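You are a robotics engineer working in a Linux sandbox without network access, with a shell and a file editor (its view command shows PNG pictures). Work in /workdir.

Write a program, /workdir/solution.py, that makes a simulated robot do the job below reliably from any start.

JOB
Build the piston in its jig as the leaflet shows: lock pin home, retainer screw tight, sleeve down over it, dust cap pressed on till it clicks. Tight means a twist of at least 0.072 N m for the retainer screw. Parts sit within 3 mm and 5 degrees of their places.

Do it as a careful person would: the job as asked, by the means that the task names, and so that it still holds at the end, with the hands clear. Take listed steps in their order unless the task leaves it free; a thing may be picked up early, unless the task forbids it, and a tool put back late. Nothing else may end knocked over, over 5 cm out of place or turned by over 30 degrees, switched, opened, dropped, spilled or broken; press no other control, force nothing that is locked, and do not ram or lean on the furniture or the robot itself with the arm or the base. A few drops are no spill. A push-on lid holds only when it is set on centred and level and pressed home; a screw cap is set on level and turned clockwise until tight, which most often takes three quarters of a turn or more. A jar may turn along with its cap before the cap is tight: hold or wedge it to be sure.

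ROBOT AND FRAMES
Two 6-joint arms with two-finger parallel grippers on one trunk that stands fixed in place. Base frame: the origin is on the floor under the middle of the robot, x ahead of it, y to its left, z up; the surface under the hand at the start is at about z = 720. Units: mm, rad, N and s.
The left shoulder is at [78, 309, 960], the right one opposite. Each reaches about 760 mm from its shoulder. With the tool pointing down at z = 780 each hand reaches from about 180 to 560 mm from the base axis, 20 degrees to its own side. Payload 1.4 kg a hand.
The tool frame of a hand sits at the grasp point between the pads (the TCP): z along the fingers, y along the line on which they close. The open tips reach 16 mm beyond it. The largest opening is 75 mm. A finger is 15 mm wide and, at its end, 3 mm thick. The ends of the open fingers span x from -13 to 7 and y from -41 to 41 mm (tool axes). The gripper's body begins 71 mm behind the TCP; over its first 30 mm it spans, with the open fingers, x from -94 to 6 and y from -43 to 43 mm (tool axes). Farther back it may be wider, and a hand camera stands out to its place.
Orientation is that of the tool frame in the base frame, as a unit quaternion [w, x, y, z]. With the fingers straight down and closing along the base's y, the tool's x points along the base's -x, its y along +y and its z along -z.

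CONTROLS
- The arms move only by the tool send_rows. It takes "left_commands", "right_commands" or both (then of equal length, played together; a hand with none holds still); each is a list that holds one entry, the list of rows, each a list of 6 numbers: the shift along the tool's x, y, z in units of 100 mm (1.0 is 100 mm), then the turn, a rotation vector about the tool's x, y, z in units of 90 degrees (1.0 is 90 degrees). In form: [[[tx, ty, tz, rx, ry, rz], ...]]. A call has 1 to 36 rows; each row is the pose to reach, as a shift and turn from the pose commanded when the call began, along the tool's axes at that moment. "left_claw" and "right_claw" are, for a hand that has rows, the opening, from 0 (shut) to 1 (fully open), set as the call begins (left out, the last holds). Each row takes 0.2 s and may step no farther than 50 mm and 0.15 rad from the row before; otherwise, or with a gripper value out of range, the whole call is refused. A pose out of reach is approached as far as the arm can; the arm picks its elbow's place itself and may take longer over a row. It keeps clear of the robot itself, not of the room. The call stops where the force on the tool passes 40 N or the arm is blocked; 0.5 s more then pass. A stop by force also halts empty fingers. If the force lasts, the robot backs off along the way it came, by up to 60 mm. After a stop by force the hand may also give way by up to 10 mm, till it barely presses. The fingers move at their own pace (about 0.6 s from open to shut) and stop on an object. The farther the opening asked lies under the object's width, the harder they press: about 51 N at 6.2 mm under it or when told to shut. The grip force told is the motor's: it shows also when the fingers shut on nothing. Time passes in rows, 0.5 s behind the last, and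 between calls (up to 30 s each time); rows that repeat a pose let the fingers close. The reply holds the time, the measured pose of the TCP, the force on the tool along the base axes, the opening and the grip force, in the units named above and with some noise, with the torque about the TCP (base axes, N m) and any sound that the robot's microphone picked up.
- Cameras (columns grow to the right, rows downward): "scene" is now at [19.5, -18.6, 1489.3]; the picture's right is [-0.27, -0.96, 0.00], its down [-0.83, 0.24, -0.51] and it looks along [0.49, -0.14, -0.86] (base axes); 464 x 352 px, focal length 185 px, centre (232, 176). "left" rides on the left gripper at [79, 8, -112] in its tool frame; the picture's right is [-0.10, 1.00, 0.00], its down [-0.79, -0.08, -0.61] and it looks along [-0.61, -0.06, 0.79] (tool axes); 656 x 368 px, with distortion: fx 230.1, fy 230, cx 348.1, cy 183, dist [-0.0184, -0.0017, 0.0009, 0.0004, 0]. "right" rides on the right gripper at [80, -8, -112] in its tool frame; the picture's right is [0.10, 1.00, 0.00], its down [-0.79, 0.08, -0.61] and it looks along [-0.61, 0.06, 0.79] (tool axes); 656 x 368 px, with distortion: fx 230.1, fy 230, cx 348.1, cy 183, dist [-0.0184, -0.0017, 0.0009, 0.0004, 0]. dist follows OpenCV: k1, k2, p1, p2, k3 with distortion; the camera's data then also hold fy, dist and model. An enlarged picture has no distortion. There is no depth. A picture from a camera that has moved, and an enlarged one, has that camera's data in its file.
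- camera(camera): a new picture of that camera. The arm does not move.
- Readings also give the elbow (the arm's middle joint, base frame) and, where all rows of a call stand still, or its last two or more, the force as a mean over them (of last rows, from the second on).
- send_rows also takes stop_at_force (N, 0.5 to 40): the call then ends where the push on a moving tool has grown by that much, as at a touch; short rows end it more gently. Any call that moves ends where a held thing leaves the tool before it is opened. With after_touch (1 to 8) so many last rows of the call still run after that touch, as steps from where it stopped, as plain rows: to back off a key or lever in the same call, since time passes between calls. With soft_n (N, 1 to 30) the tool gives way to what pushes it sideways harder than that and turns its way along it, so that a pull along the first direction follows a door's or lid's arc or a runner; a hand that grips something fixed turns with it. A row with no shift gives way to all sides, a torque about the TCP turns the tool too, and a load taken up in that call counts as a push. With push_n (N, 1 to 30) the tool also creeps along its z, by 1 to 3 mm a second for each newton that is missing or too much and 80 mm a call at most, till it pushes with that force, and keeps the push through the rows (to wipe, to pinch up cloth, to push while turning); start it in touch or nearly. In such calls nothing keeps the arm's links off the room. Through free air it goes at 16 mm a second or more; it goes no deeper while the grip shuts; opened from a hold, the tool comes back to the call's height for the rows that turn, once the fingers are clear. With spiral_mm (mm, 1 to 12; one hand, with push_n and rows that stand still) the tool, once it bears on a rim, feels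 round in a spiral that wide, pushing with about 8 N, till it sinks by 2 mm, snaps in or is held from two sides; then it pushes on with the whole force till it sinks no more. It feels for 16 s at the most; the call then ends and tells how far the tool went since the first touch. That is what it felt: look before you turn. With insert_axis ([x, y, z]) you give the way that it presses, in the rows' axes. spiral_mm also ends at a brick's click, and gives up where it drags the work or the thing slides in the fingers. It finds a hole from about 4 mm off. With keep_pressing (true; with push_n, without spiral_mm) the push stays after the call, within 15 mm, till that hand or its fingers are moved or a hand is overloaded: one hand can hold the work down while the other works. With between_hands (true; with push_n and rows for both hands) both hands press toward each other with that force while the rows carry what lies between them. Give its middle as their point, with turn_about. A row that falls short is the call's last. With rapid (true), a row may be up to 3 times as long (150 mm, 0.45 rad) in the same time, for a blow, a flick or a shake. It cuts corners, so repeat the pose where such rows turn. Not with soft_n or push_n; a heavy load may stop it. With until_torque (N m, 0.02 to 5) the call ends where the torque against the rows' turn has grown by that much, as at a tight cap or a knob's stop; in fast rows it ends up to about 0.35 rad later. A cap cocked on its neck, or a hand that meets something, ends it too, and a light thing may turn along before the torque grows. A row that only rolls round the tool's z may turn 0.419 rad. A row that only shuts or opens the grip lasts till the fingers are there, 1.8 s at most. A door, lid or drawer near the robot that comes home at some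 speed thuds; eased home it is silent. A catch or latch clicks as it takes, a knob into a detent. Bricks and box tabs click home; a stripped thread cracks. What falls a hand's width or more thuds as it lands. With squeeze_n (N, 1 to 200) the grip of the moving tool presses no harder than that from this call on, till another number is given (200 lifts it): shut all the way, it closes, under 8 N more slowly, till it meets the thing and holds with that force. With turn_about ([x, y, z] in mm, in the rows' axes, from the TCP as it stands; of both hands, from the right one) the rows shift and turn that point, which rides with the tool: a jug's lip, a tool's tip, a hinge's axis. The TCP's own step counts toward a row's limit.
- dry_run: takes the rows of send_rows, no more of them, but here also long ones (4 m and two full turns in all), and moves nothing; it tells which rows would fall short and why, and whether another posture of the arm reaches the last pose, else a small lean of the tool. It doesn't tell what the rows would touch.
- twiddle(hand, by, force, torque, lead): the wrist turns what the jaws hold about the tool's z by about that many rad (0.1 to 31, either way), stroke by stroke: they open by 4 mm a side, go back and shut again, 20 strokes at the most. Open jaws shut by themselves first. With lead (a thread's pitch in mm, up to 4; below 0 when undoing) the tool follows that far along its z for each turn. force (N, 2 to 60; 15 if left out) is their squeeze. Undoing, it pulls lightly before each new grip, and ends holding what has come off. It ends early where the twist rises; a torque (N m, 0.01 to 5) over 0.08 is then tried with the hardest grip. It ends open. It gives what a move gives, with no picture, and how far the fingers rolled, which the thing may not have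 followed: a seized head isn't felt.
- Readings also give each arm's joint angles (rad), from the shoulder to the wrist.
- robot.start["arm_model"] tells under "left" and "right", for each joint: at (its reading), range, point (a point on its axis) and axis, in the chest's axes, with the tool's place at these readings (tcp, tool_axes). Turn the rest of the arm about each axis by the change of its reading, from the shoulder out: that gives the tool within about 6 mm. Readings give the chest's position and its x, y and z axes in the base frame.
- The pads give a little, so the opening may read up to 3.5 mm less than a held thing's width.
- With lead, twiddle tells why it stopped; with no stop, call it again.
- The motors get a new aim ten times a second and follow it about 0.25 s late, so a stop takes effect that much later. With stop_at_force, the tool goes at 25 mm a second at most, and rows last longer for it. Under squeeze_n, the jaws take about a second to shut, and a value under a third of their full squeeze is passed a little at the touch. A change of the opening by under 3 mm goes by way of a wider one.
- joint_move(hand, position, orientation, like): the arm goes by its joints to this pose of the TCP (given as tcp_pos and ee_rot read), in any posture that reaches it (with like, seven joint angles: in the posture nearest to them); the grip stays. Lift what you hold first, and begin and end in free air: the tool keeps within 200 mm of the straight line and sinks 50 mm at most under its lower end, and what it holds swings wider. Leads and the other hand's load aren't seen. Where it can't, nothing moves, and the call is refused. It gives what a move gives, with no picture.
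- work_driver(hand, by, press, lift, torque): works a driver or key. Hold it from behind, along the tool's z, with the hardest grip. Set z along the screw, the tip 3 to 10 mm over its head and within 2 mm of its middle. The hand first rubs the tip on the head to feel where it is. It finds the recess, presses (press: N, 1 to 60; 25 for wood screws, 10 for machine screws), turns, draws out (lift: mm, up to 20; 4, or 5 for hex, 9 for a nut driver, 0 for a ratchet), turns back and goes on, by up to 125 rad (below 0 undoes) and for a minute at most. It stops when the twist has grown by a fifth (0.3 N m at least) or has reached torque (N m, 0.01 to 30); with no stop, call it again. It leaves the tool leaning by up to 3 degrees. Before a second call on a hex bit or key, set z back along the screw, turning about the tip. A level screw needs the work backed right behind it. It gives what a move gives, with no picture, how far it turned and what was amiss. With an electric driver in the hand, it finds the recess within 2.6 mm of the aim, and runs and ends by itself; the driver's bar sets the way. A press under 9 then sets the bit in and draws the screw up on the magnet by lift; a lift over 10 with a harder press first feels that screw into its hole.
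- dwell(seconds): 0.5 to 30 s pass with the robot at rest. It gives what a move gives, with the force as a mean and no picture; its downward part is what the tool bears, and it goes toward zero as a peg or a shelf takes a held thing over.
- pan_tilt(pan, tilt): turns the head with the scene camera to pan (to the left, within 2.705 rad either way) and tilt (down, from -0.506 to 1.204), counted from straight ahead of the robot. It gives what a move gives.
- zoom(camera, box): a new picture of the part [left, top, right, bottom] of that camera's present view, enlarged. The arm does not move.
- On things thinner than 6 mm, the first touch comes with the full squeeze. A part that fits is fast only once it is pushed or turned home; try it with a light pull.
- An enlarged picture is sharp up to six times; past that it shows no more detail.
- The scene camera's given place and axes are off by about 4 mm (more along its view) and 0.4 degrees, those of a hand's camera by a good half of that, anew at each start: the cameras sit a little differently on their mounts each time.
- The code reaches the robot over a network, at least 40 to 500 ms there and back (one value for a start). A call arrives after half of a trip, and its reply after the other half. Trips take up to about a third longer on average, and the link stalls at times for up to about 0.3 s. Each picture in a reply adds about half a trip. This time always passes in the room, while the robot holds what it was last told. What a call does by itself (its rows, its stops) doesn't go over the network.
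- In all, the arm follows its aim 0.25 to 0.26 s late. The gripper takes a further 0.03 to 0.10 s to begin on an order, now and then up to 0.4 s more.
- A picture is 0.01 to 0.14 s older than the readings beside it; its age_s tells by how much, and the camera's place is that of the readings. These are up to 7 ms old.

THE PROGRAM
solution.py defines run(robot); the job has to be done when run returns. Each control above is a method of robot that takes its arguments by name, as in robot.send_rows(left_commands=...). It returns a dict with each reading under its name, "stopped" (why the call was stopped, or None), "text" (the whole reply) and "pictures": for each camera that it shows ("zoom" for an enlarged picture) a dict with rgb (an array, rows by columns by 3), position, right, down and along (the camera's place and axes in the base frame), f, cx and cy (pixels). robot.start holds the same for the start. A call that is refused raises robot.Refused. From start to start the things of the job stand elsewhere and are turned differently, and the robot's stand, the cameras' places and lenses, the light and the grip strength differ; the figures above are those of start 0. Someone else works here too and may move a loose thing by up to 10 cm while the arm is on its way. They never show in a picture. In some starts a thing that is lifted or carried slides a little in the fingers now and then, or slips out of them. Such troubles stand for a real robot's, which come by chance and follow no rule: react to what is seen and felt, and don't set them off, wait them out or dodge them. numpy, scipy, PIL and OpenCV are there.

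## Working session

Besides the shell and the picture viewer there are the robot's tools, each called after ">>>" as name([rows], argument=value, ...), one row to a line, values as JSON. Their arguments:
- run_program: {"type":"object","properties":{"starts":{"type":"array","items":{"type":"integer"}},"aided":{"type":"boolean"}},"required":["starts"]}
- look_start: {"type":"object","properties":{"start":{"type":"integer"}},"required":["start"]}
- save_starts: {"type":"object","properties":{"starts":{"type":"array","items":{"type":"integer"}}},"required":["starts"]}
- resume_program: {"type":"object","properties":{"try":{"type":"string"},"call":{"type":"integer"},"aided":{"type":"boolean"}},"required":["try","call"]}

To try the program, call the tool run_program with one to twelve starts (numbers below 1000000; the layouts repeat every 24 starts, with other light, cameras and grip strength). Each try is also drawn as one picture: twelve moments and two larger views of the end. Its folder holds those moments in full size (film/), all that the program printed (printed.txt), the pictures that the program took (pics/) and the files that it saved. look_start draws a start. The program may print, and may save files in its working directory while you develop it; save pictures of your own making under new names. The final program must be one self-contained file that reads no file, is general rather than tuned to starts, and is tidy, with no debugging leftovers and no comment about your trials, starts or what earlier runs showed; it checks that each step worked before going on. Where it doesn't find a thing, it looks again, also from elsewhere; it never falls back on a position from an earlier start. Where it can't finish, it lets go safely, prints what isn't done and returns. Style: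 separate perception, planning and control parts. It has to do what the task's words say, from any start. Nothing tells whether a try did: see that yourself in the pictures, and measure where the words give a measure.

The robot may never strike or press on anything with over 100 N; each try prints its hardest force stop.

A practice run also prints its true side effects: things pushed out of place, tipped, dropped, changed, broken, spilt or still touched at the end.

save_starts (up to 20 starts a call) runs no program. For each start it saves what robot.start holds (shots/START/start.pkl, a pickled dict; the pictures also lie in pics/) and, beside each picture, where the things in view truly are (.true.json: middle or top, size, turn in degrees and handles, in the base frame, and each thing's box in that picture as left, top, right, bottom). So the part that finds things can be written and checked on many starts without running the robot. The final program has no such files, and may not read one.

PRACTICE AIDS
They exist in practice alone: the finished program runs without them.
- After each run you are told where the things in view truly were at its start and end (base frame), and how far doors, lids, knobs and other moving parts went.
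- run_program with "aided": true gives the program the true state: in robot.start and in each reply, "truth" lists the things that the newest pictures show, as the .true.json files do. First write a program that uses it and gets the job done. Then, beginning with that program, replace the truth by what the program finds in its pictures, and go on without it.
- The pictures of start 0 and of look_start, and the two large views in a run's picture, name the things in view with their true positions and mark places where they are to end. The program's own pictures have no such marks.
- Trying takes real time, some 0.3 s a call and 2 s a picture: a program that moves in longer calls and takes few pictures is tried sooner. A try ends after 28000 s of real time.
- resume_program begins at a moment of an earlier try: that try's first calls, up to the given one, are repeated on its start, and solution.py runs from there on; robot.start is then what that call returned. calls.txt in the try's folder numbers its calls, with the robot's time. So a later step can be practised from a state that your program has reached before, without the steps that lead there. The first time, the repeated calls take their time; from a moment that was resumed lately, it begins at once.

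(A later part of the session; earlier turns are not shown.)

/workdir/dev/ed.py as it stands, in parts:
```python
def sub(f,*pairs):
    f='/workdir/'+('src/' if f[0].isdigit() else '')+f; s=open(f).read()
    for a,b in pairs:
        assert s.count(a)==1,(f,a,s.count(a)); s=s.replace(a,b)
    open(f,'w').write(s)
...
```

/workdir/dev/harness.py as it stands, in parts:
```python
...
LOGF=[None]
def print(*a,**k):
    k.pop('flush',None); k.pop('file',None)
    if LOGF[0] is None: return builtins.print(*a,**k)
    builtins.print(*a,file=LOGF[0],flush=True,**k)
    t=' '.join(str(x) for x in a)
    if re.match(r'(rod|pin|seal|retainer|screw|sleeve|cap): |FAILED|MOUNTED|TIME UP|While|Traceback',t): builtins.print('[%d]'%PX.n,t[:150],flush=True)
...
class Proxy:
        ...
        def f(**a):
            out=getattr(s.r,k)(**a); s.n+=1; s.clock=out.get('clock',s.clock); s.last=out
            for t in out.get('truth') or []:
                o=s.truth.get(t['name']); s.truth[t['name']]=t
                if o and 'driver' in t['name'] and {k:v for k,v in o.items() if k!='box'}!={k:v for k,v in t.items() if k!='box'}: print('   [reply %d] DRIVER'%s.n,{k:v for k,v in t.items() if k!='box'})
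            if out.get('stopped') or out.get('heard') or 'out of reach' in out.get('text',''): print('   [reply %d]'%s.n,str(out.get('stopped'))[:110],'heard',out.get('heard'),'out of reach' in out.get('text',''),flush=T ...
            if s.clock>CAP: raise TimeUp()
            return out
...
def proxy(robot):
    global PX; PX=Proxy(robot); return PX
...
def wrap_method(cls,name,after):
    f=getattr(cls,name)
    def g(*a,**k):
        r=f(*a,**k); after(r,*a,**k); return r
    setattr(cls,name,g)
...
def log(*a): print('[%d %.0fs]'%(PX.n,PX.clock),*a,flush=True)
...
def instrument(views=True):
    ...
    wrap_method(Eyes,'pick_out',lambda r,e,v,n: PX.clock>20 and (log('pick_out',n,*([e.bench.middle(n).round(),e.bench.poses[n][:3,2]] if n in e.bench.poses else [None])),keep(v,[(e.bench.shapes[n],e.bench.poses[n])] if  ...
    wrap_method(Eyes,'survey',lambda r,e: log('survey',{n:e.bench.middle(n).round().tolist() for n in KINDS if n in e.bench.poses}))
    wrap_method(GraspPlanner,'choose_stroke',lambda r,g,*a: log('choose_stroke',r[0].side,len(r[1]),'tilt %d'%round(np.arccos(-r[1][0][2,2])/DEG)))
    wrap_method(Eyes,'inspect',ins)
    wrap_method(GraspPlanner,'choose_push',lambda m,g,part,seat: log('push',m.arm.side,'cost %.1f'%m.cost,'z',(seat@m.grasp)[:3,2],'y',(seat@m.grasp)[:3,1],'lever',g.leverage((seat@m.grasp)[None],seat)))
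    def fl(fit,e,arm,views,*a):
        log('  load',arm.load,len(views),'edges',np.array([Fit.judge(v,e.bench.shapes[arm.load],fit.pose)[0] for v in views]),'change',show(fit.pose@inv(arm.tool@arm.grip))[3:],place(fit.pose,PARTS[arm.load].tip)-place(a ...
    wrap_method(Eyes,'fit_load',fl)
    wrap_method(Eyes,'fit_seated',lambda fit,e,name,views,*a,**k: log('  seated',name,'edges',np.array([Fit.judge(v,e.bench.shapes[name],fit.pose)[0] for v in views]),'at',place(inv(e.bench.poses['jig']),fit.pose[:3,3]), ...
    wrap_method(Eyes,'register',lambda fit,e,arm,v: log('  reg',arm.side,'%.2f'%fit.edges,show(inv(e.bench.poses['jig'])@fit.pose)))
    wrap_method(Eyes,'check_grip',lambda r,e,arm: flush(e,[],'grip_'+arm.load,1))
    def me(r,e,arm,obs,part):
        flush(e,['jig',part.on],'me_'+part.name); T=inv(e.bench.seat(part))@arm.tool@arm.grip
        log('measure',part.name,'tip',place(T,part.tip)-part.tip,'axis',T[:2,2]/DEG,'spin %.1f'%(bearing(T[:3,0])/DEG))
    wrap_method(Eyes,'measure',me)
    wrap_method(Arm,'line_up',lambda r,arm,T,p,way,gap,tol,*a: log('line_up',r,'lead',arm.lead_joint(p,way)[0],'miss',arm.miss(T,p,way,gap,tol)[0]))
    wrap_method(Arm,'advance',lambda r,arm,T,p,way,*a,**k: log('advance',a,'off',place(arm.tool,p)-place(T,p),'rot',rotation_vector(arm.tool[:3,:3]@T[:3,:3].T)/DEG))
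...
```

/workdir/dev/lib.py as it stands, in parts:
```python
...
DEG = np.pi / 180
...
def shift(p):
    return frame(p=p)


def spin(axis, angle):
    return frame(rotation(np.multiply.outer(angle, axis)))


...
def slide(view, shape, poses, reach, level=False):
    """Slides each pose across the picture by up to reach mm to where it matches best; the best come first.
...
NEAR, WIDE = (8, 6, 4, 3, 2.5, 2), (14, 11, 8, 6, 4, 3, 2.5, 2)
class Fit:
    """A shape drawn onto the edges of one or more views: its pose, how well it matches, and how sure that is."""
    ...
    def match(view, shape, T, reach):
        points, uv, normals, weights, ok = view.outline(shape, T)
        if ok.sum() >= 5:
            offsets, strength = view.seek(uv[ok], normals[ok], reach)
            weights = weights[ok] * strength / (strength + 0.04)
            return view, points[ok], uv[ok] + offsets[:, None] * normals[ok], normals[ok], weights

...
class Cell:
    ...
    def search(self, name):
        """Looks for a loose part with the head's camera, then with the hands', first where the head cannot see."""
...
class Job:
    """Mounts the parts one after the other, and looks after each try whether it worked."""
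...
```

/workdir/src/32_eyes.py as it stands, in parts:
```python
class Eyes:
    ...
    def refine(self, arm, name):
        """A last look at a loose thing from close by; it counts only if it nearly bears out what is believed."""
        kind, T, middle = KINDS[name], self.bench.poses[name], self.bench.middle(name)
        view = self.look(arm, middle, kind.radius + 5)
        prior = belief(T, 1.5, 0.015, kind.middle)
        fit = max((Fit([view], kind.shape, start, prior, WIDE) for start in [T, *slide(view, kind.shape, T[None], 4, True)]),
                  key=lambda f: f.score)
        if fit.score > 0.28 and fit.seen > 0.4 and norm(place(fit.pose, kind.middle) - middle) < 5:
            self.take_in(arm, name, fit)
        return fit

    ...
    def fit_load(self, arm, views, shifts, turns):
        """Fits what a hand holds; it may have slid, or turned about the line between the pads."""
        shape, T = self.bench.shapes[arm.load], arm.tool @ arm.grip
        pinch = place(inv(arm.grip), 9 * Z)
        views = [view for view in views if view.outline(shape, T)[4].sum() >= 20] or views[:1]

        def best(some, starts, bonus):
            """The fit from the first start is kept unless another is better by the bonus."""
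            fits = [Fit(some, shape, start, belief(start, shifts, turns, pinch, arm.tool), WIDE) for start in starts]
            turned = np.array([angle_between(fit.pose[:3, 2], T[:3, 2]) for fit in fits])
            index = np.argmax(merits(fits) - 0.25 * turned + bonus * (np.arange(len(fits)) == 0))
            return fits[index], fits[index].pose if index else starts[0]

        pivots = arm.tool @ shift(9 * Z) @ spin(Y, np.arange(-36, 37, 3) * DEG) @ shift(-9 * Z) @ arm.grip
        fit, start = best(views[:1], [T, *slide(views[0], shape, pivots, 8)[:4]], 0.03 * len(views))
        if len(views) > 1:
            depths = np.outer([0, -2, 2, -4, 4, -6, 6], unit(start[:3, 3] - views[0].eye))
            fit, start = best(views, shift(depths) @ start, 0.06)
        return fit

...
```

```bash
cd /workdir; grep -n "def fit_load" -A22 /tmp/src_030/32_eyes.py; cat dev/e4.py; cat dev/p.sh
```

```text
214:    def fit_load(self, arm, views, shifts, turns):
215-        """Fits what a hand holds; it may have slid, or turned about the line between the pads."""
216-        shape, T = self.bench.shapes[arm.load], arm.tool @ arm.grip
217-        pinch = place(inv(arm.grip), 9 * Z)
218-
219-        def fit_from(start):
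220-            return Fit(views, shape, start, belief(start, shifts, turns, pinch, arm.tool), WIDE)
221-
222-        def merit(fit):
223-            return fit.score - 0.4 / len(views) ** 2 * angle_between(fit.pose[:3, 2], T[:3, 2])
224-
225-        fits = [fit_from(T)]
226-        if fits[0].worst < 0.42 or len(views) == 1:
227-            pivots = arm.tool @ shift(9 * Z) @ spin(Y, np.arange(-30, 31, 3) * DEG) @ shift(-9 * Z) @ arm.grip
228-            fits += [fit_from(start) for view in views for start in slide(view, shape, pivots, 8)[:3]]
229-        return max(fits, key=merit)
230-
231-    def check_grip(self, arm):
232-        """Measures how a part sits in the hand."""
233-        kind = KINDS[arm.load]
234-        view = self.look(arm, place(arm.tool @ arm.grip, kind.middle), kind.radius + 6)
235-        fit = self.fit_load(arm, [view], np.array([2.5, 0.7, 2.5]), np.array([0.04, 0.08, 0.04]))
236-        if fit.edges > 0.3:
START=int(os.getcwd().split('start')[-1]) if 'start' in os.getcwd() else -1
# part: (angle from upright or None, where)
DROPS={1:{'seal':(140,'way'),'screw':(None,'way'),'cap':(150,'way')},
       10:{'rod':(None,'board'),'retainer':(140,'way'),'sleeve':(70,'way')},
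       4:{'pin':(None,'board'),'retainer':(10,'board'),'sleeve':(165,'way')},
       2:{'seal':(10,'board'),'screw':(None,'plate'),'cap':(10,'plate')}}
def test_drop(job,move,angle,where):
    cell=job.cell; arm=move.arm; b=job.bench; part=move.part; kind=KINDS[part.name]; rng=np.random.default_rng(START+len(part.name))
    a=place(job.handling.origin,kind.middle); j=b.poses['jig'][:3,3]; best=None
    for k in range(60):
        if where=='way': spot=a+(j-a)*rng.uniform(.15,.55)+rng.normal(0,15+k,3)
        elif where=='board': spot=place(b.poses['board'],[rng.uniform(-90,90),rng.choice([-1,1])*(45+0.2*min(kind.radius,40)),0])
        else: spot=place(b.poses['jig'],[rng.uniform(-55,20),np.sign(a[1]-j[1])*(65+(0.2*kind.radius if kind.radius>15 else -12)),0])
        spot[2]=TABLE+kind.radius+45+k*1.5
        n=1500; R=Rotation.random(n,random_state=k).as_matrix() if angle is not None else rotation(np.outer(rng.uniform(-3,3,n),Z)+rng.normal(0,.2,(n,3)))@(arm.tool@arm.grip)[:3,:3]
        P=frame(R,spot)@shift(-kind.middle); q=arm.model.solve(P@inv(arm.grip),1)
        err=abs(np.arccos(P[:,2,2])/DEG-angle) if angle is not None else np.zeros(n)
        ok=(arm.kinematics.slack(q)>.15)&(err<12+k/2)
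        if ok.any():
            q=q[ok]; good=cell.planner.clearance(arm,q)>18
            if good.any(): q=q[good]; best=q[norm((q-arm.posture)*LEVERS,axis=1).argmin()]; break
    if best is None: log('no drop pose'); return
    cell.go(arm,best,150); T=arm.tool@arm.grip
    log('TEST DROP',part.name,place(T,kind.middle),'axis',T[:3,2])
    job.eyes.last_seen[part.name]=np.r_[place(T,kind.middle)[:2],TABLE]; arm.load=None; arm.set_jaws(OPEN)
    raise Trouble('test drop')
def dev_run(robot,ck=None,only=None,drops={}):
    px=proxy(robot); job=Job(px); drops=dict(drops)
    if ck:
        c=restore(ck); job.cell=c; job.bench=c.bench; job.eyes=c.eyes; job.handling=Handling(c)
    instrument(); t0=time.time()
    f0=Handling.fetch
    def fetch(h,part):
        m=f0(h,part)
        if part.name in drops: test_drop(job,m,*drops.pop(part.name))
        return m
    Handling.fetch=fetch
    wrap_method(Eyes,'examine',lambda r,e,arm,name,**k: k and log('   truth',[(t['name'],t.get('middle'),t.get('turn')) for t in PX.truth.values() if name in t['name']]))
    try:
        if not ck: job.cell.wake(); save('woken',job.cell)
        failed=False
        for part in PARTS.values():
            if part.name in job.bench.mounted or only and part.name not in only: continue
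            if failed:
                if part.name not in drops: continue
                for k in range(4):
                    try:
                        if k: job.recover(part)
                        m=job.handling.fetch(part); log('FETCHED',part.name); job.handling.lay_down(m,job.handling.origin); break
                    except job.troubles as t: print(part.name,t)
                continue
            try: job.mount(part)
            except job.troubles as t:
                print('FAILED',part.name,t); failed=True; job.withdraw(); continue
            save(part.name,job.cell); print('== real %.0f'%(time.time()-t0))
        job.withdraw()
    except TimeUp: print('TIME UP')
    except Exception: traceback.print_exc(file=__import__('sys').stdout)
    print('MOUNTED',job.bench.mounted,'t %.0f'%PX.clock)
def run(robot):
    dev_run(robot,drops=DROPS.get(START,{}))
#!/bin/bash
# p.sh run [from [to]] : filtered log
d=$(ls -d /workdir/runs/$1* | head -1); f=$d/log.txt; [ -f $f ] || f=$d/printed.txt
grep -v -E "  reg |  load |  seated|mean force|joints allow a turn about the tool's z of:|stops so far:" $f | sed -E "s/ \[['\"].*$//" | awk -v a=${2:-0} -v b=${3:-99999} '{ if (match($0,/^\[[0-9]+ /)) n=substr($0,2,RLENGTH-2)+0; if (n>=a && n<=b) print }' | grep -v -E "${X:-NOTHING}" | cut -c1-${W:-170}
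```

```bash
cd /workdir/dev; python3 - <<'EOF'
from ed import *
sub('32_eyes.py',
("""        pivots = arm.tool @ shift(9 * Z) @ spin(Y, np.arange(-36, 37, 3) * DEG) @ shift(-9 * Z) @ arm.grip
        fit, start = best(views[:1]""","""        fit, _ = best(views, [T], 0)
        if len(views) > 1 and fit.worst > 0.45:
            return fit
        pivots = arm.tool @ shift(9 * Z) @ spin(Y, np.arange(-36, 37, 3) * DEG) @ shift(-9 * Z) @ arm.grip
        fit, start = best(views[:1]"""),
("""        fit = max((Fit([view], kind.shape, start, prior, WIDE) for start in [T, *slide(view, kind.shape, T[None], 4, True)]),
                  key=lambda f: f.score)
""","""        starts = [T, *slide(view, kind.shape, T[None], 4, True)]
        fit = max((Fit([view], kind.shape, start, prior, WIDE, anchor=T) for start in starts), key=lambda f: f.score)
"""))
sub('dev/harness.py',("wrap_method(Eyes,'fit_seated',lambda fit,e,name,views,*a,**k: log(","wrap_method(Eyes,'follow_stack',lambda fit,e,name,views,*a,**k: fit and log("))
sub('dev/e4.py',("    px=proxy(robot); job=Job(px); drops","    LOGF[0]=open('log.txt','w'); px=proxy(robot); job=Job(px); drops"))
EOF
cd ..; python3 build.py lib; cd dev; time python3 t36.py 26,27,29,30,31,32,35 screw done
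```

```text
26 384 stack [ 0.7 -0.2] 0.68 prior [-2.5  1.8  7.9] [ 8. -5.] old [-3.5  1.7  5.3] [ 7. -3.] NEW [-0.2  0.1  4.5] [-1.  0.] sc 0.57 ext 29
26 549 stack [-0.1 -0.3] 0.69 prior [-2.9  1.1  5.3] [ 7. -3.] old [0.6 0.3 0.9] [-0. -0.] NEW [ 0.1 -0.2  0.3] [ 0. -1.] sc 0.51 ext 25
27 335 stack [-0.3  0.5] 0.62 prior [-0.2 -0.1  5.7] [ 0. -2.] old [-0.7  0.5  4.6] [ 0. -1.] NEW [-0.3  0.2  4.5] [-0. -1.] sc 0.49 ext 21
27 508 stack [ 0.1 -0.5] 0.73 prior [-0.5  1.5  4.6] [ 0. -1.] old [-0.3 -0.5 -0.4] [-0. -0.] NEW [-0.3 -0.4 -0.4] [-0. -1.] sc 0.54 ext 25
29 370 stack [ 0.1 -0.1] 0.73 prior [-0.7  1.4  6.3] [ 0. -2.] old [1.2 0.8 5.2] [ 0. -1.] NEW [-0.8 -0.1  4.8] [ 2. -1.] sc 0.52 ext 26
29 551 stack [0.4 0.1] 0.76 prior [1.  1.  5.2] [ 0. -1.] old [-0.5 -0.3 -0.8] [ 1. -1.] NEW [-0.5 -0.1 -0.8] [ 1. -1.] sc 0.56 ext 29
30 376 stack [-1.5 -0.4] 0.52 prior [-0.3  1.1  1.5] [ 2. -3.] old [2.  1.  3.3] [ 2. -2.] NEW [-0.7  0.1  4.5] [0. 2.] sc 0.54 ext 27
30 555 stack [-0.1 -0.1] 0.67 prior [1.4 2.3 3.3] [ 2. -2.] old [-0.2 -0.3 -0.4] [-0. -0.] NEW [-0.2 -0.3 -0.4] [-0. -0.] sc 0.54 ext 28
31 565 stack [0.8 1.2] 0.70 prior [ 8.1 -5.9  8.8] [-25.  15.] old [ 5.8 -3.7  4.7] [-25.  15.] NEW [-0.1 -0.5  4.2] [-0.  1.] sc 0.57 ext 29
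31 633 stack [-0.2  0.1] 0.59 prior [-2.6 -3.7  6.5] [1. 1.] old [-0.1 -0.   0.4] [0. 0.] NEW [-7.4 -8.6 13.4] [32. 46.] sc 0.65 ext 32
31 675 stack [-3.1 -0.5] 0.52 prior [ 2.1 -1.9  0.4] [0. 0.] old [5.6 0.1 1.1] [ 1. -0.] NEW [ 8.2  2.3 14.1] [-56.   3.] sc 0.63 ext 35
31 764 stack [-0.3 -0. ] 0.55 prior [3.5 2.  1.1] [ 1. -0.] old [ 0.5 -0.2  0.1] [1. 0.] NEW [-12.    6.6  13.6] [ 46. -33.] sc 0.45 ext 13
31 837 stack [-0.6  0.1] 0.73 prior [ 0.6 -0.6  0.1] [1. 0.] old [-0.4 -0.3  1.1] [ 0. -0.] NEW [-7.5 -4.9 13.6] [-56.   7.] sc 0.49 ext 22
31 883 stack [-0.3  0.5] 0.64 prior [-0.9 -0.3  1.1] [ 0. -0.] old [-1.3 -0.7  2.7] [ 0. -0.] NEW [-7.3 -2.6 13.4] [-56.   3.] sc 0.61 ext 33
32 403 stack [-0.  -0.1] 0.67 prior [0.3 1.  5.3] [ 0. -0.] old [ 0.2 -0.6  4.4] [0. 1.] NEW [-0.  -0.3  4.4] [ 1. -0.] sc 0.53 ext 26
32 577 stack [ 0.5 -0.2] 0.71 prior [ 0.  -0.2  4.4] [0. 1.] old [ 0.4 -0.3 -0.1] [ 0. -1.] NEW [ 0.3 -0.2 -0.1] [ 1. -1.] sc 0.56 ext 27
35 528 stack [ 0.5 -0.9] 0.75 prior [-4.1 -1.8 10.3] [26. 12.] old [-0.2  0.8  0.3] [0. 0.] NEW [-0.5  0.4  4.4] [0. 1.] sc 0.63 ext 35
35 715 stack [0.3 0.4] 0.70 prior [-0.3 -0.5  0.3] [0. 0.] old [ 0.5  0.  -0.2] [1. 0.] NEW [ 0.4 -0.2 -0.3] [2. 1.] sc 0.61 ext 33
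real	0m58.958s
user	1m10.738s
sys	0m0.244s
```

View /tmp/a.png

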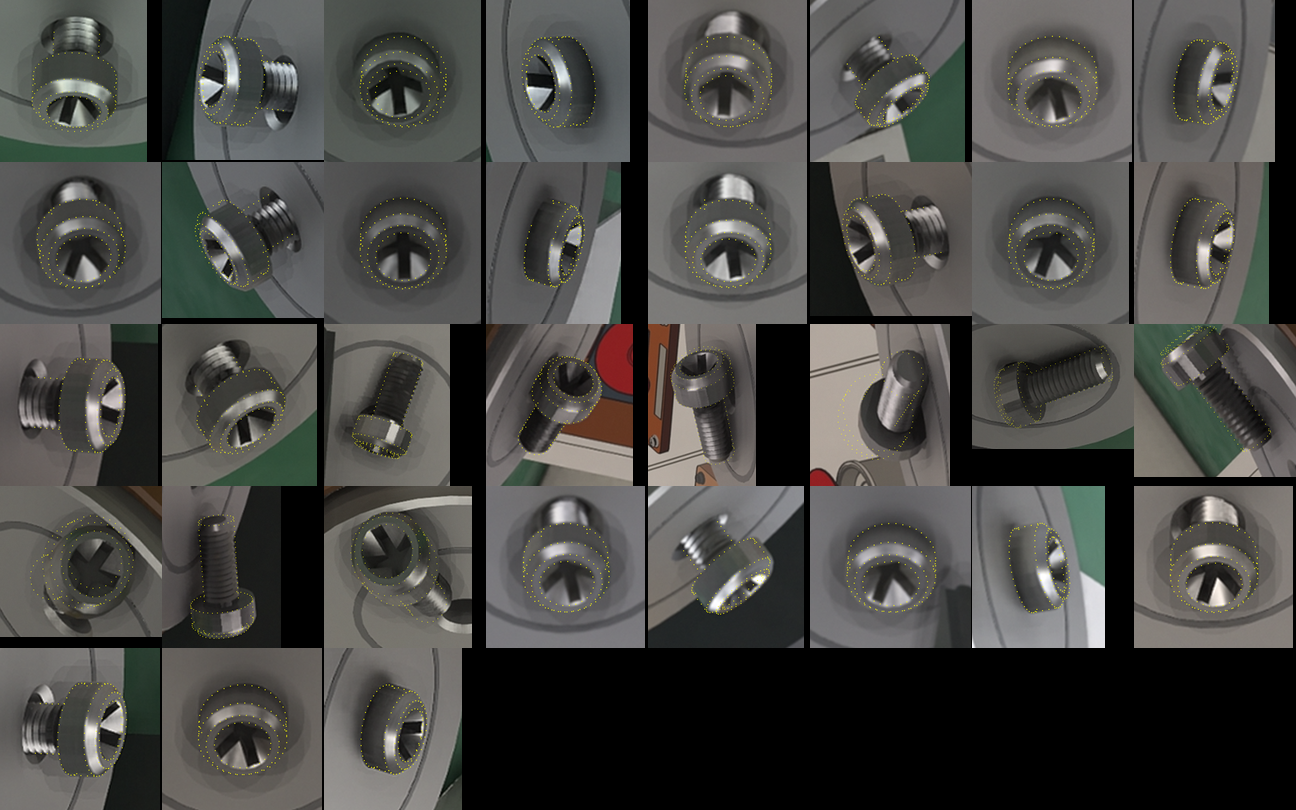

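```bash
cd /workdir/dev; (for p in rod pin seal; do echo == $p; python3 t36.py 25,26,27,29,30,31,32,35 $p done; done) > /tmp/o1.txt 2>&1 & (for p in retainer sleeve cap; do echo == $p; python3 t36.py 25,26,27,29,30,31,32,35 $p done; done) > /tmp/o2.txt 2>&1; wait; cat /tmp/o1.txt /tmp/o2.txt | sed -E 's/prior .* old/old/' | cut -c1-130
```

```text
== rod
25 132 stack [0. 0.] None old [0.4 0.2 0.4] [-1. -0.] NEW [0.5 0.2 0.4] [-1. -0.] sc 0.42 ext 72
26 106 stack [0. 0.] None old [ 0.2 -0.4  0.2] [-0.  0.] NEW [ 0.2 -0.4  0.2] [-0.  0.] sc 0.44 ext 74
27 112 stack [0. 0.] None old [ 0.1  0.6 -0.3] [ 0. -0.] NEW [-0.4  0.9 -0.3] [ 1. -0.] sc 0.55 ext 69
29 103 stack [0. 0.] None old [-0.4 -0.2  0.4] [1. 0.] NEW [-0.4 -0.2  0.4] [1. 0.] sc 0.44 ext 61
30 114 stack [0. 0.] None old [-0.3  0.2  0.4] [ 0. -0.] NEW [-0.3  0.3  0.4] [ 0. -0.] sc 0.38 ext 56
31 125 stack [0. 0.] None old [-0.   0.4  0.1] [-0.  0.] NEW [-0.1  0.3  0.1] [-0.  0.] sc 0.40 ext 61
32 76 stack [0. 0.] None old [1.  0.4 0.1] [-1. -0.] NEW [1.1 0.3 0.2] [-1. -0.] sc 0.39 ext 61
35 117 stack [0. 0.] None old [-0.3  0.3  0. ] [ 0. -0.] NEW [-0.3  0.3  0. ] [ 0. -0.] sc 0.43 ext 73
== pin
25 196 stack [0. 0.] None old [ -0.3   0.1 -19.7] [-2.  0.] NEW [ -0.  -1. -20.] [-1. -1.] sc 0.36 ext 38
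25 222 stack [0. 0.] None old [ 0.8 -2.1 -0.1] [ 1. -1.] NEW [ 0.6 -3.8 -0.1] [ 0. -3.] sc 0.39 ext 36
26 169 stack [0. 0.] None old [  2.3  -0.8 -20.5] [ 1. -1.] NEW [  2.1  -0.8 -20.5] [ 1. -1.] sc 0.34 ext 25
26 193 stack [0. 0.] None old [ 1.  -2.8  0. ] [ 1. -2.] NEW [ 1.2 -3.5  0. ] [ 1. -3.] sc 0.44 ext 51
27 153 stack [0. 0.] None old [  3.5   1.2 -21.3] [2. 1.] NEW [  3.2   1.1 -21.3] [2. 1.] sc 0.39 ext 33
27 179 stack [0. 0.] None old [ 0.4  0.6 -0.4] [-0.  0.] NEW [ 0.2  1.2 -0.5] [-0.  1.] sc 0.35 ext 31
29 157 stack [0. 0.] None old [ -0.6  -1.1 -22.5] [-2. -0.] NEW [ -0.9  -0.9 -22.5] [-2.  0.] sc 0.40 ext 49
29 185 stack [0. 0.] None old [ 0.7 -2.4 -0.2] [ 0. -1.] NEW [ 0.6 -2.6 -0.2] [ 0. -2.] sc 0.43 ext 48
30 203 stack [0. 0.] None old [  2.5  -0.4 -20.6] [ 1. -1.] NEW [  2.3  -0.7 -20.6] [ 1. -1.] sc 0.38 ext 32
30 230 stack [0. 0.] None old [ 0.3  1.5 -0.4] [0. 1.] NEW [-2.7  1.  -0.5] [-2.  0.] sc 0.39 ext 35
31 171 stack [0. 0.] None old [ -1.6  -0.8 -22.4] [-3. -1.] NEW [ -1.7  -0.8 -22.4] [-3. -1.] sc 0.37 ext 42
31 197 stack [0. 0.] None old [ 1.1 -1.2 -1.6] [ 1. -1.] NEW [ 1.1 -2.2 -1.6] [ 1. -2.] sc 0.38 ext 32
31 228 stack [0. 0.] None old [ 0.2 -2.2 -0.3] [-0. -2.] NEW [ 0.1 -2.8 -0.4] [-0. -2.] sc 0.27 ext 21
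32 226 stack [0. 0.] None old [  0.1  -0.1 -25.5] [-2.  1.] NEW [ -0.2   0.4 -25.3] [-2.  1.] sc 0.35 ext 35
32 256 stack [0. 0.] None old [ 1.2 -0.6  0. ] [ 1. -0.] NEW [-0.4 -2.7 -0.1] [-1. -2.] sc 0.35 ext 30
35 198 stack [0. 0.] None old [ -0.5  -1.9 -22. ] [-2. -1.] NEW [ -1.   -2.  -22.1] [-2. -1.] sc 0.41 ext 38
35 226 stack [0. 0.] None old [ 1.8 -1.7 -0.1] [ 1. -1.] NEW [-2.7 -0.2 -0. ] [-3.  0.] sc 0.46 ext 43
== seal
25 282 stack [-0.1 -0.2] 0.47 old [ 0.5 -0.1 -0.2] [-0.  0.] NEW [ 0.5 -0.1 -0.2] [-0.  0.] sc 0.65 ext 147
26 236 stack [-0.1  0.1] 0.53 old [-0.2 -0.7  0. ] [ 1. -0.] NEW [-0.2 -0.7  0. ] [ 1. -0.] sc 0.61 ext 146
27 222 stack [-0.3 -0.4] 0.48 old [-0.5 -0.5 -0.1] [0. 1.] NEW [-0.8 -0.7 -0.2] [-0. -0.] sc 0.52 ext 104
29 241 stack [-0.  -0.2] 0.50 old [-0.4 -0.7 -0.3] [ 0. -0.] NEW [-0.4 -0.7 -0.3] [ 0. -0.] sc 0.55 ext 111
30 272 stack [-0. -0.] 0.48 old [-1.   0.4 -0.1] [1. 0.] NEW [-1.   0.4 -0.1] [1. 0.] sc 0.54 ext 98
31 272 stack [-0.2 -0.2] 0.55 old [-0.8  0.7 -0. ] [-1. -0.] NEW [-0.8  0.7 -0.1] [-1. -0.] sc 0.59 ext 122
32 301 stack [ 0.1 -0.4] 0.44 old [-0.6  0.6 -0.2] [-0.  0.] NEW [-0.6  0.6 -0.2] [-0.  0.] sc 0.50 ext 98
35 270 stack [ 0.3 -0.3] 0.53 old [ 0.8 -0.4 -0.2] [0. 0.] NEW [ 0.8 -0.4 -0.2] [0. 0.] sc 0.58 ext 124
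== retainer
25 332 stack [-0.2 -0.3] 0.65 old [-0.   0.4  0.1] [0. 0.] NEW [-0.   0.4  0.1] [0. 0.] sc 0.65 ext 119
26 279 stack [ 0.2 -0.2] 0.60 old [-0.3  0.5  0.4] [1. 0.] NEW [-0.3  0.5  0.4] [0. 0.] sc 0.60 ext 120
27 289 stack [ 0.1 -0. ] 0.72 old [0.7 0.2 0.2] [-0. -0.] NEW [0.7 0.2 0.2] [-0. -0.] sc 0.63 ext 120
29 288 stack [-0.4 -0. ] 0.58 old [-0.6  0.3  0.3] [ 1. -0.] NEW [-0.6  0.3  0.3] [ 1. -0.] sc 0.57 ext 108
30 311 stack [0.2 0.1] 0.59 old [0.1 0.5 0.5] [-0.  0.] NEW [0.1 0.5 0.4] [-0.  0.] sc 0.55 ext 77
31 489 stack [-0.2 -0. ] 0.65 old [-0.1 -0.3  0.3] [-0.  0.] NEW [-0.1 -0.2  0.4] [-0.  0.] sc 0.64 ext 132
32 354 stack [ 0.1 -0.4] 0.60 old [0.8 0.3 0. ] [ 0. -0.] NEW [0.8 0.3 0.1] [0. 0.] sc 0.58 ext 108
35 308 stack [-0.   0.1] 0.60 old [1.  0.4 0.7] [ 0. -0.] NEW [ 1.2 -0.2  0.3] [ 0. -0.] sc 0.58 ext 93
== sleeve
26 642 stack [0. 0.] 0.00 old [ 0.4 -0.5  0.9] [-0.  0.] NEW [ 0.4 -0.5  0.9] [-0.  0.] sc 0.62 ext 200
27 645 stack [0. 0.] 0.00 old [1.4 0.3 0.6] [-0.  0.] NEW [1.4 0.3 0.7] [-0.  0.] sc 0.55 ext 139
29 601 stack [0. 0.] 0.00 old [-0.1  0.1  0.6] [-0.  0.] NEW [-0.1  0.1  0.6] [-0.  0.] sc 0.52 ext 143
30 604 stack [0. 0.] 0.00 old [0.9 0.4 0.6] [-0. -0.] NEW [0.9 0.4 0.6] [-0. -0.] sc 0.51 ext 158
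32 712 stack [0. 0.] 0.00 old [-0.  -1.   0.5] [ 0. -0.] NEW [-0.  -0.9  0.5] [-0. -0.] sc 0.49 ext 120
35 850 stack [0. 0.] 0.00 old [0.2 0.1 0.5] [0. 0.] NEW [0.2 0.1 0.5] [0. 0.] sc 0.60 ext 191
== cap
Traceback (most recent call last):
  File "/workdir/dev/t36.py", line 23, in <module>
    for c,fs in groups(run,f'*_{mode}_{part.name}_*').items():
                ~~~~~~^^^^^^^^^^^^^^^^^^^^^^^^^^^^^^^
  File "/workdir/dev/t36.py", line 17, in groups
    for f in files(run,[pat]): g.setdefault(int(f.split('_c')[-1].split('_')[0]),[]).append(f)
                                            ~~~^^^^^^^^^^^^^^^^^^^^^^^^^^^^^^^^^
ValueError: invalid literal for int() with base 10: 'ap'
```

```bash
cd /workdir/dev; cat > t37.py <<'EOF'
import sys,re,glob,numpy as np
for d in sorted(sum([glob.glob('/workdir/runs/%s*'%a) for a in sys.argv[1:]],[])):
    import os
    f=d+'/log.txt' if os.path.exists(d+'/log.txt') else d+'/printed.txt'
    out=[];cur=None
    for l in open(f):
        m=re.search(r'\] refine (\w+)',l)
        if m: cur=[m.group(1),[]]; continue
        if cur:
            m=re.search(r'(line \w|advance .*) off \[(.*?)\]',l)
            if m: cur[1].append((l.split()[2][0],np.array(m.group(2).split(),float)))
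            if re.search(r'jaws \w 0 ',l) or re.match(r'\w+: ',l):
                k,v=cur[1][-1]; v=v+[0,0,1]*(np.array(k=='l'))
                out.append('%s:%d %s'%(cur[0][:3],len(cur[1]),v.round(1).tolist())); cur=None
    print(d[-7:],' '.join(out))
EOF
python3 t37.py 030; sed -n 1,153p ../src/40_planner.py | grep -n "def clearance" -A32
```

```text
start25 rod:1 [0.2, -1.7, 0.4] pin:1 [-0.2, -1.4, 0.5] pin:1 [-0.8, -0.8, 0.2] sea:6 [1.2, -0.3, 0.4] ret:1 [0.4, -0.8, 0.3] scr:11 [0.2, -2.0, 2.1]
start26 rod:1 [1.1, 1.0, -1.7] rod:2 [0.1, 0.5, -0.3] pin:2 [0.9, -0.7, -1.0] pin:2 [-0.5, 0.0, -0.7] sea:2 [1.0, -0.7, 0.8] ret:5 [-0.7, 0.6, 0.7] scr:3 [-1.1, -0.4, 0.4] sle:2 [-1.0, -0.3, -1.4] sle:2 [1.5, 0.2, -0.5] cap:5 [-1.4, -1.0, 0.4]
start27 rod:4 [-0.9, 1.3, 0.2] pin:1 [-0.8, 1.0, 0.8] sea:1 [0.6, 0.4, 1.0] ret:1 [-0.4, -0.3, 0.8] scr:2 [-0.3, -1.0, 0.5] sle:1 [-1.2, 1.0, 0.2] sle:2 [-2.4, -0.5, -1.6] sle:4 [1.2, 1.0, 1.0] cap:2 [1.4, 0.2, 0.5]
start29 rod:2 [0.8, -0.1, -0.9] pin:2 [-0.9, 0.2, 1.0] sea:2 [-1.0, -0.3, -0.2] ret:5 [0.2, 0.6, 0.7] scr:2 [-1.0, 0.6, 0.4] sle:2 [-0.9, 0.5, 1.4] cap:2 [-0.6, 1.1, 0.1]
start30 rod:5 [-0.3, -0.6, 1.3] rod:1 [-1.8, 0.2, 0.6] pin:2 [2.1, 1.5, 0.9] sea:6 [-0.6, -1.5, 0.2] ret:1 [-0.1, 0.5, 0.5] scr:4 [-0.5, -0.5, -0.3] sle:3 [-0.1, 1.4, -2.4] cap:2 [0.3, -1.1, 1.3]
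start31 rod:2 [0.2, 0.2, 0.5] rod:2 [1.6, -0.2, -0.3] pin:1 [0.1, 0.3, 1.0] sea:1 [-1.0, -0.4, 0.6] ret:1 [-0.3, -0.8, 0.9] scr:4 [0.2, -0.4, 0.3] scr:11 [-2.1, -0.4, 1.3]
start32 rod:1 [0.4, 0.6, -0.8] pin:3 [-0.9, -1.2, 1.2] sea:2 [0.0, 0.8, -0.2] ret:8 [-0.5, 0.0, 0.6] scr:2 [0.4, 0.3, 0.0] sle:1 [-0.8, 1.4, 0.7] sle:1 [-0.2, -0.1, 0.4] sle:5 [0.8, 2.3, 0.2] sle:2 [2.2, -0.1, 1.1] cap:14 [4.3, -1.2, 0.0]
start35 rod:1 [-1.0, 0.9, -1.0] rod:2 [-2.2, 0.4, -0.4] pin:5 [1.3, 0.2, 3.0] pin:1 [-0.9, 1.6, 0.6] sea:2 [0.2, 0.8, 1.2] ret:2 [-0.1, -1.2, 0.2] scr:8 [-0.9, 1.7, -0.5] sle:2 [1.0, -0.8, 1.5] cap:1 [-0.4, -0.8, 0.2]
29:    def clearance(self, arm, q, opening=None, extra=None, but=(), alone=False):
30-        """For each posture, the least distance of arm, hand and load from all but the things in but (up to FAR)."""
31-        q = np.atleast_2d(q)
32-        least = np.full(len(q), -FAR)
33-        ok = self.within_range(arm, q)
34-        if ok.any():
35-            centres, radii = arm.model.balls(q[ok], arm.width if opening is None else opening,
36-                                             self.load_balls(arm) if extra is None else extra)
37-            gaps = np.minimum(centres[..., 2] - TABLE - radii, FAR)
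38-            radii = np.broadcast_to(radii, gaps.shape)
39-            squares = (centres ** 2).sum(-1)
40-            for prism in self.bench.prisms(but) + ROOM:
41-                middle = prism.pose[:3, 3]
42-                near = squares - 2 * centres @ middle + middle @ middle < (norm(prism.half) + radii + gaps) ** 2
43-                near[:, :3] = False
44-                if near.any():
45-                    gaps[near] = np.minimum(gaps[near], prism.distance(centres[near]) - radii[near])
46-            least[ok] = gaps.min(1)
47-            if not alone:
48-                spots, sizes = self.taken_up_by(arm.other)
49-                apart = np.sqrt(abs(squares[..., None] - 2 * centres @ spots.T + (spots ** 2).sum(1)))
50-                least[ok] = np.minimum(least[ok], (apart - sizes - radii[..., None]).min((1, 2)) - 10)
51-        return least
52-
53-    def risk(self, arm, q, opening):
54-        """A cost for postures near to the things that a touch would upset; their places are known only from afar."""
55-        centres, radii = arm.model.balls(q, opening)
56-        prisms = self.bench.prisms([name for name in self.bench.poses if name not in ("driver", "leaflet")])
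57-        gaps = np.min([(prism.distance(centres) - radii).min(1) for prism in prisms], 0, initial=FAR)
58-        return 4 * np.exp(-np.maximum(gaps, 0) / 5)
59-
60-    @staticmethod
61-    def within_range(arm, q, slack=0.04):
```

```bash
cd /workdir; grep -n "refine cap" -A17 runs/030_start32/printed.txt | cut -c1-150; grep "refine screw" -A14 runs/030_start25/printed.txt | cut -c1-150 | head -16
```

```text
572:[718 1786s] refine cap score 0.61 seen 1.00 moved [-0.36  0.44  0.  ] turn [ 0.04 -0.05  0.  ] dz -0.4
573-[719 1789s] line r off [3.65 1.54 1.75] rot [ 0.65 -0.58 -0.27]
574-[720 1791s] advance (-0.3,) off [4.82 0.29 1.31] rot [ 0.52 -0.49 -0.43]
575-[721 1793s] line r off [ -2.43  -6.65 -15.63] rot [-1.53  0.84 -0.08]
576-[722 1795s] line r off [ 1.75 -1.02  2.24] rot [-0.1  -0.11 -0.23]
577-[723 1797s] advance (-0.3,) off [ 3.46 -2.27  3.2 ] rot [-0.16 -0.14 -0.34]
578-[724 1799s] line r off [2.7  1.6  3.74] rot [ 0.66 -0.51 -0.17]
579-[725 1801s] line r off [2.75 0.05 3.36] rot [ 0.08 -0.19 -0.26]
580-[726 1803s] advance (-0.3,) off [ 3.23 -1.2   1.92] rot [-0.17 -0.13 -0.3 ]
581-[727 1805s] line r off [-0.07 -3.02 -4.06] rot [-0.88  0.37 -0.08]
582-[728 1807s] line r off [2.72 0.33 3.27] rot [ 0.15 -0.23 -0.25]
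583-[729 1810s] advance (-0.3,) off [ 4.01 -0.84  2.13] rot [ 0.01 -0.24 -0.33]
584-[730 1812s] line r off [1.66 0.58 1.33] rot [ 0.26 -0.26 -0.12]
585-[731 1814s] line r off [3.25 0.77 3.26] rot [ 0.05 -0.2  -0.23]
586-[732 1816s] advance (-0.3,) off [ 4.28 -1.15  0.04] rot [-0.24 -0.09 -0.37]
587-[733 1818s] jaws r 0 -> 20.1
588-[734 1820s] line r off [0.92 0.79 0.32] rot [ 0.27 -0.1  -0.05]
589-[735 1820s]   load cap 1 edges [0.64] change [ 0.12 -0.32 -0.02] [-0.02  0.33  0.96] w 20.1
[339 710s] refine screw score 0.60 seen 1.00 moved [-4.09  0.46  0.  ] turn [-0.1   0.01 -0.  ] dz 0.1
[340 713s] line r off [-2.15 -1.11 -4.12] rot [-0.15  0.54 -0.01]
[341 715s] line r off [-1.26 -2.46 -0.34] rot [-0.15  0.41 -0.18]
[342 717s] line r off [-3.93 -1.04 -6.2 ] rot [-0.16  0.98 -0.05]
[343 719s] line r off [ 0.75 -1.85  0.73] rot [-0.15 -0.17 -0.13]
[344 721s] line r off [ 1.73 -2.11  4.14] rot [-0.14 -0.56 -0.1 ]
[345 723s] advance (-0.3,) off [-0.15 -2.85 -0.5 ] rot [-0.15 -0.07 -0.19]
[346 725s] line r off [ 0.08 -1.14 -0.53] rot [-0.17  0.01 -0.06]
[347 727s] line r off [-2.16 -1.92 -3.11] rot [-0.16  0.5  -0.1 ]
[348 729s] line r off [ 0.21 -2.03 -0.94] rot [-0.15  0.01 -0.15]
[349 731s] line r off [ 0.11 -0.57  1.53] rot [-0.15 -0.11  0.03]
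[350 733s] advance (-0.3,) off [ 0.15 -2.04  2.13] rot [-0.13 -0.13 -0.1 ]
   [reply 351] stopped in row 7 (right hand): the held thing left the tool; the commanded pose is now the measured one heard None False
screw: the right arm was stopped: stopped in row 7 (right hand): the held thing left the tool; the commanded pose is now the measured one
[355 740s] jaws r 0.4 -> 0.4
```

```bash
cd /workdir; for d in runs/030*; do echo $d $(grep -E "\] stroke" $d/printed.txt | awk '{printf "%s/%s ", $6, $12}'); done | cut -c1-420
```

```text
runs/030_start25
runs/030_start26 0.113/7.6 0.081/7.9 0.105/7.7 0.097/7.9 0.067/7.8 0.096/7.7 0.112/7.8 0.107/7.7 0.07/7.5 0.07/7.8 0.07/7.9 0.113/7.4 0.077/7.8 0.067/7.5 0.076/7.7 0.149/7.7 0.171/7.4 0.198/7.2
runs/030_start27 0.099/7.5 0.075/7.8 0.087/7.9 0.034/7.7 0.073/8.0 0.063/7.6 0.064/7.8 0.073/7.8 0.085/7.8 0.113/7.7 0.078/7.9 0.088/8.0 0.082/7.6 0.104/7.6 0.08/7.6 0.148/7.7 0.197/7.3 0.203/7.4
runs/030_start29 0.071/7.7 0.069/7.7 0.071/7.8 0.06/7.7 0.053/7.6 0.08/7.9 0.074/7.6 0.097/7.6 0.08/7.9 0.107/7.6 0.096/8.3 0.076/7.6 0.089/7.7 0.107/7.7 0.086/7.9 0.105/7.7 0.121/7.3 0.167/7.3 0.196/7.2 0.182/7.5
runs/030_start30 0.078/7.9 0.07/7.7 0.106/7.8 0.085/7.7 0.078/7.6 0.076/7.6 0.079/7.6 0.088/7.9 0.11/7.9 0.099/7.8 0.061/8.0 0.062/7.5 0.114/7.8 0.082/7.7 0.067/7.9 0.158/8.0 0.238/7.5 0.244/7.6
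runs/030_start31 0.015/8.2 None/ 0.028/14.7 0.012/15.3 0.018/7.7 0.029/7.7 -0.001/7.8 None/ None/ None/ None/ 0.05/14.8 0.044/7.6 0.043/7.8 None/ None/ None/ None/ None/ None/ None/ None/ None/ None/ None/ None/
runs/030_start32 0.099/7.9 0.032/7.9 0.085/7.6 0.066/7.8 0.088/8.0 0.088/7.5 0.079/7.6 0.095/7.8 0.083/7.8 0.086/7.4 0.045/7.6 0.08/7.3 0.083/7.7 0.054/7.8 0.079/7.5 0.148/7.8 0.244/7.3 0.228/7.4
runs/030_start35 0.071/7.9 0.07/7.5 0.096/8.0 0.063/7.7 0.056/7.9 0.066/8.1 0.048/7.6 0.069/7.8 0.094/7.9 0.084/7.6 0.072/8.0 0.097/7.7 0.063/7.7 0.077/7.9 0.087/7.9 0.152/7.5 0.285/7.7 0.22/7.3
```

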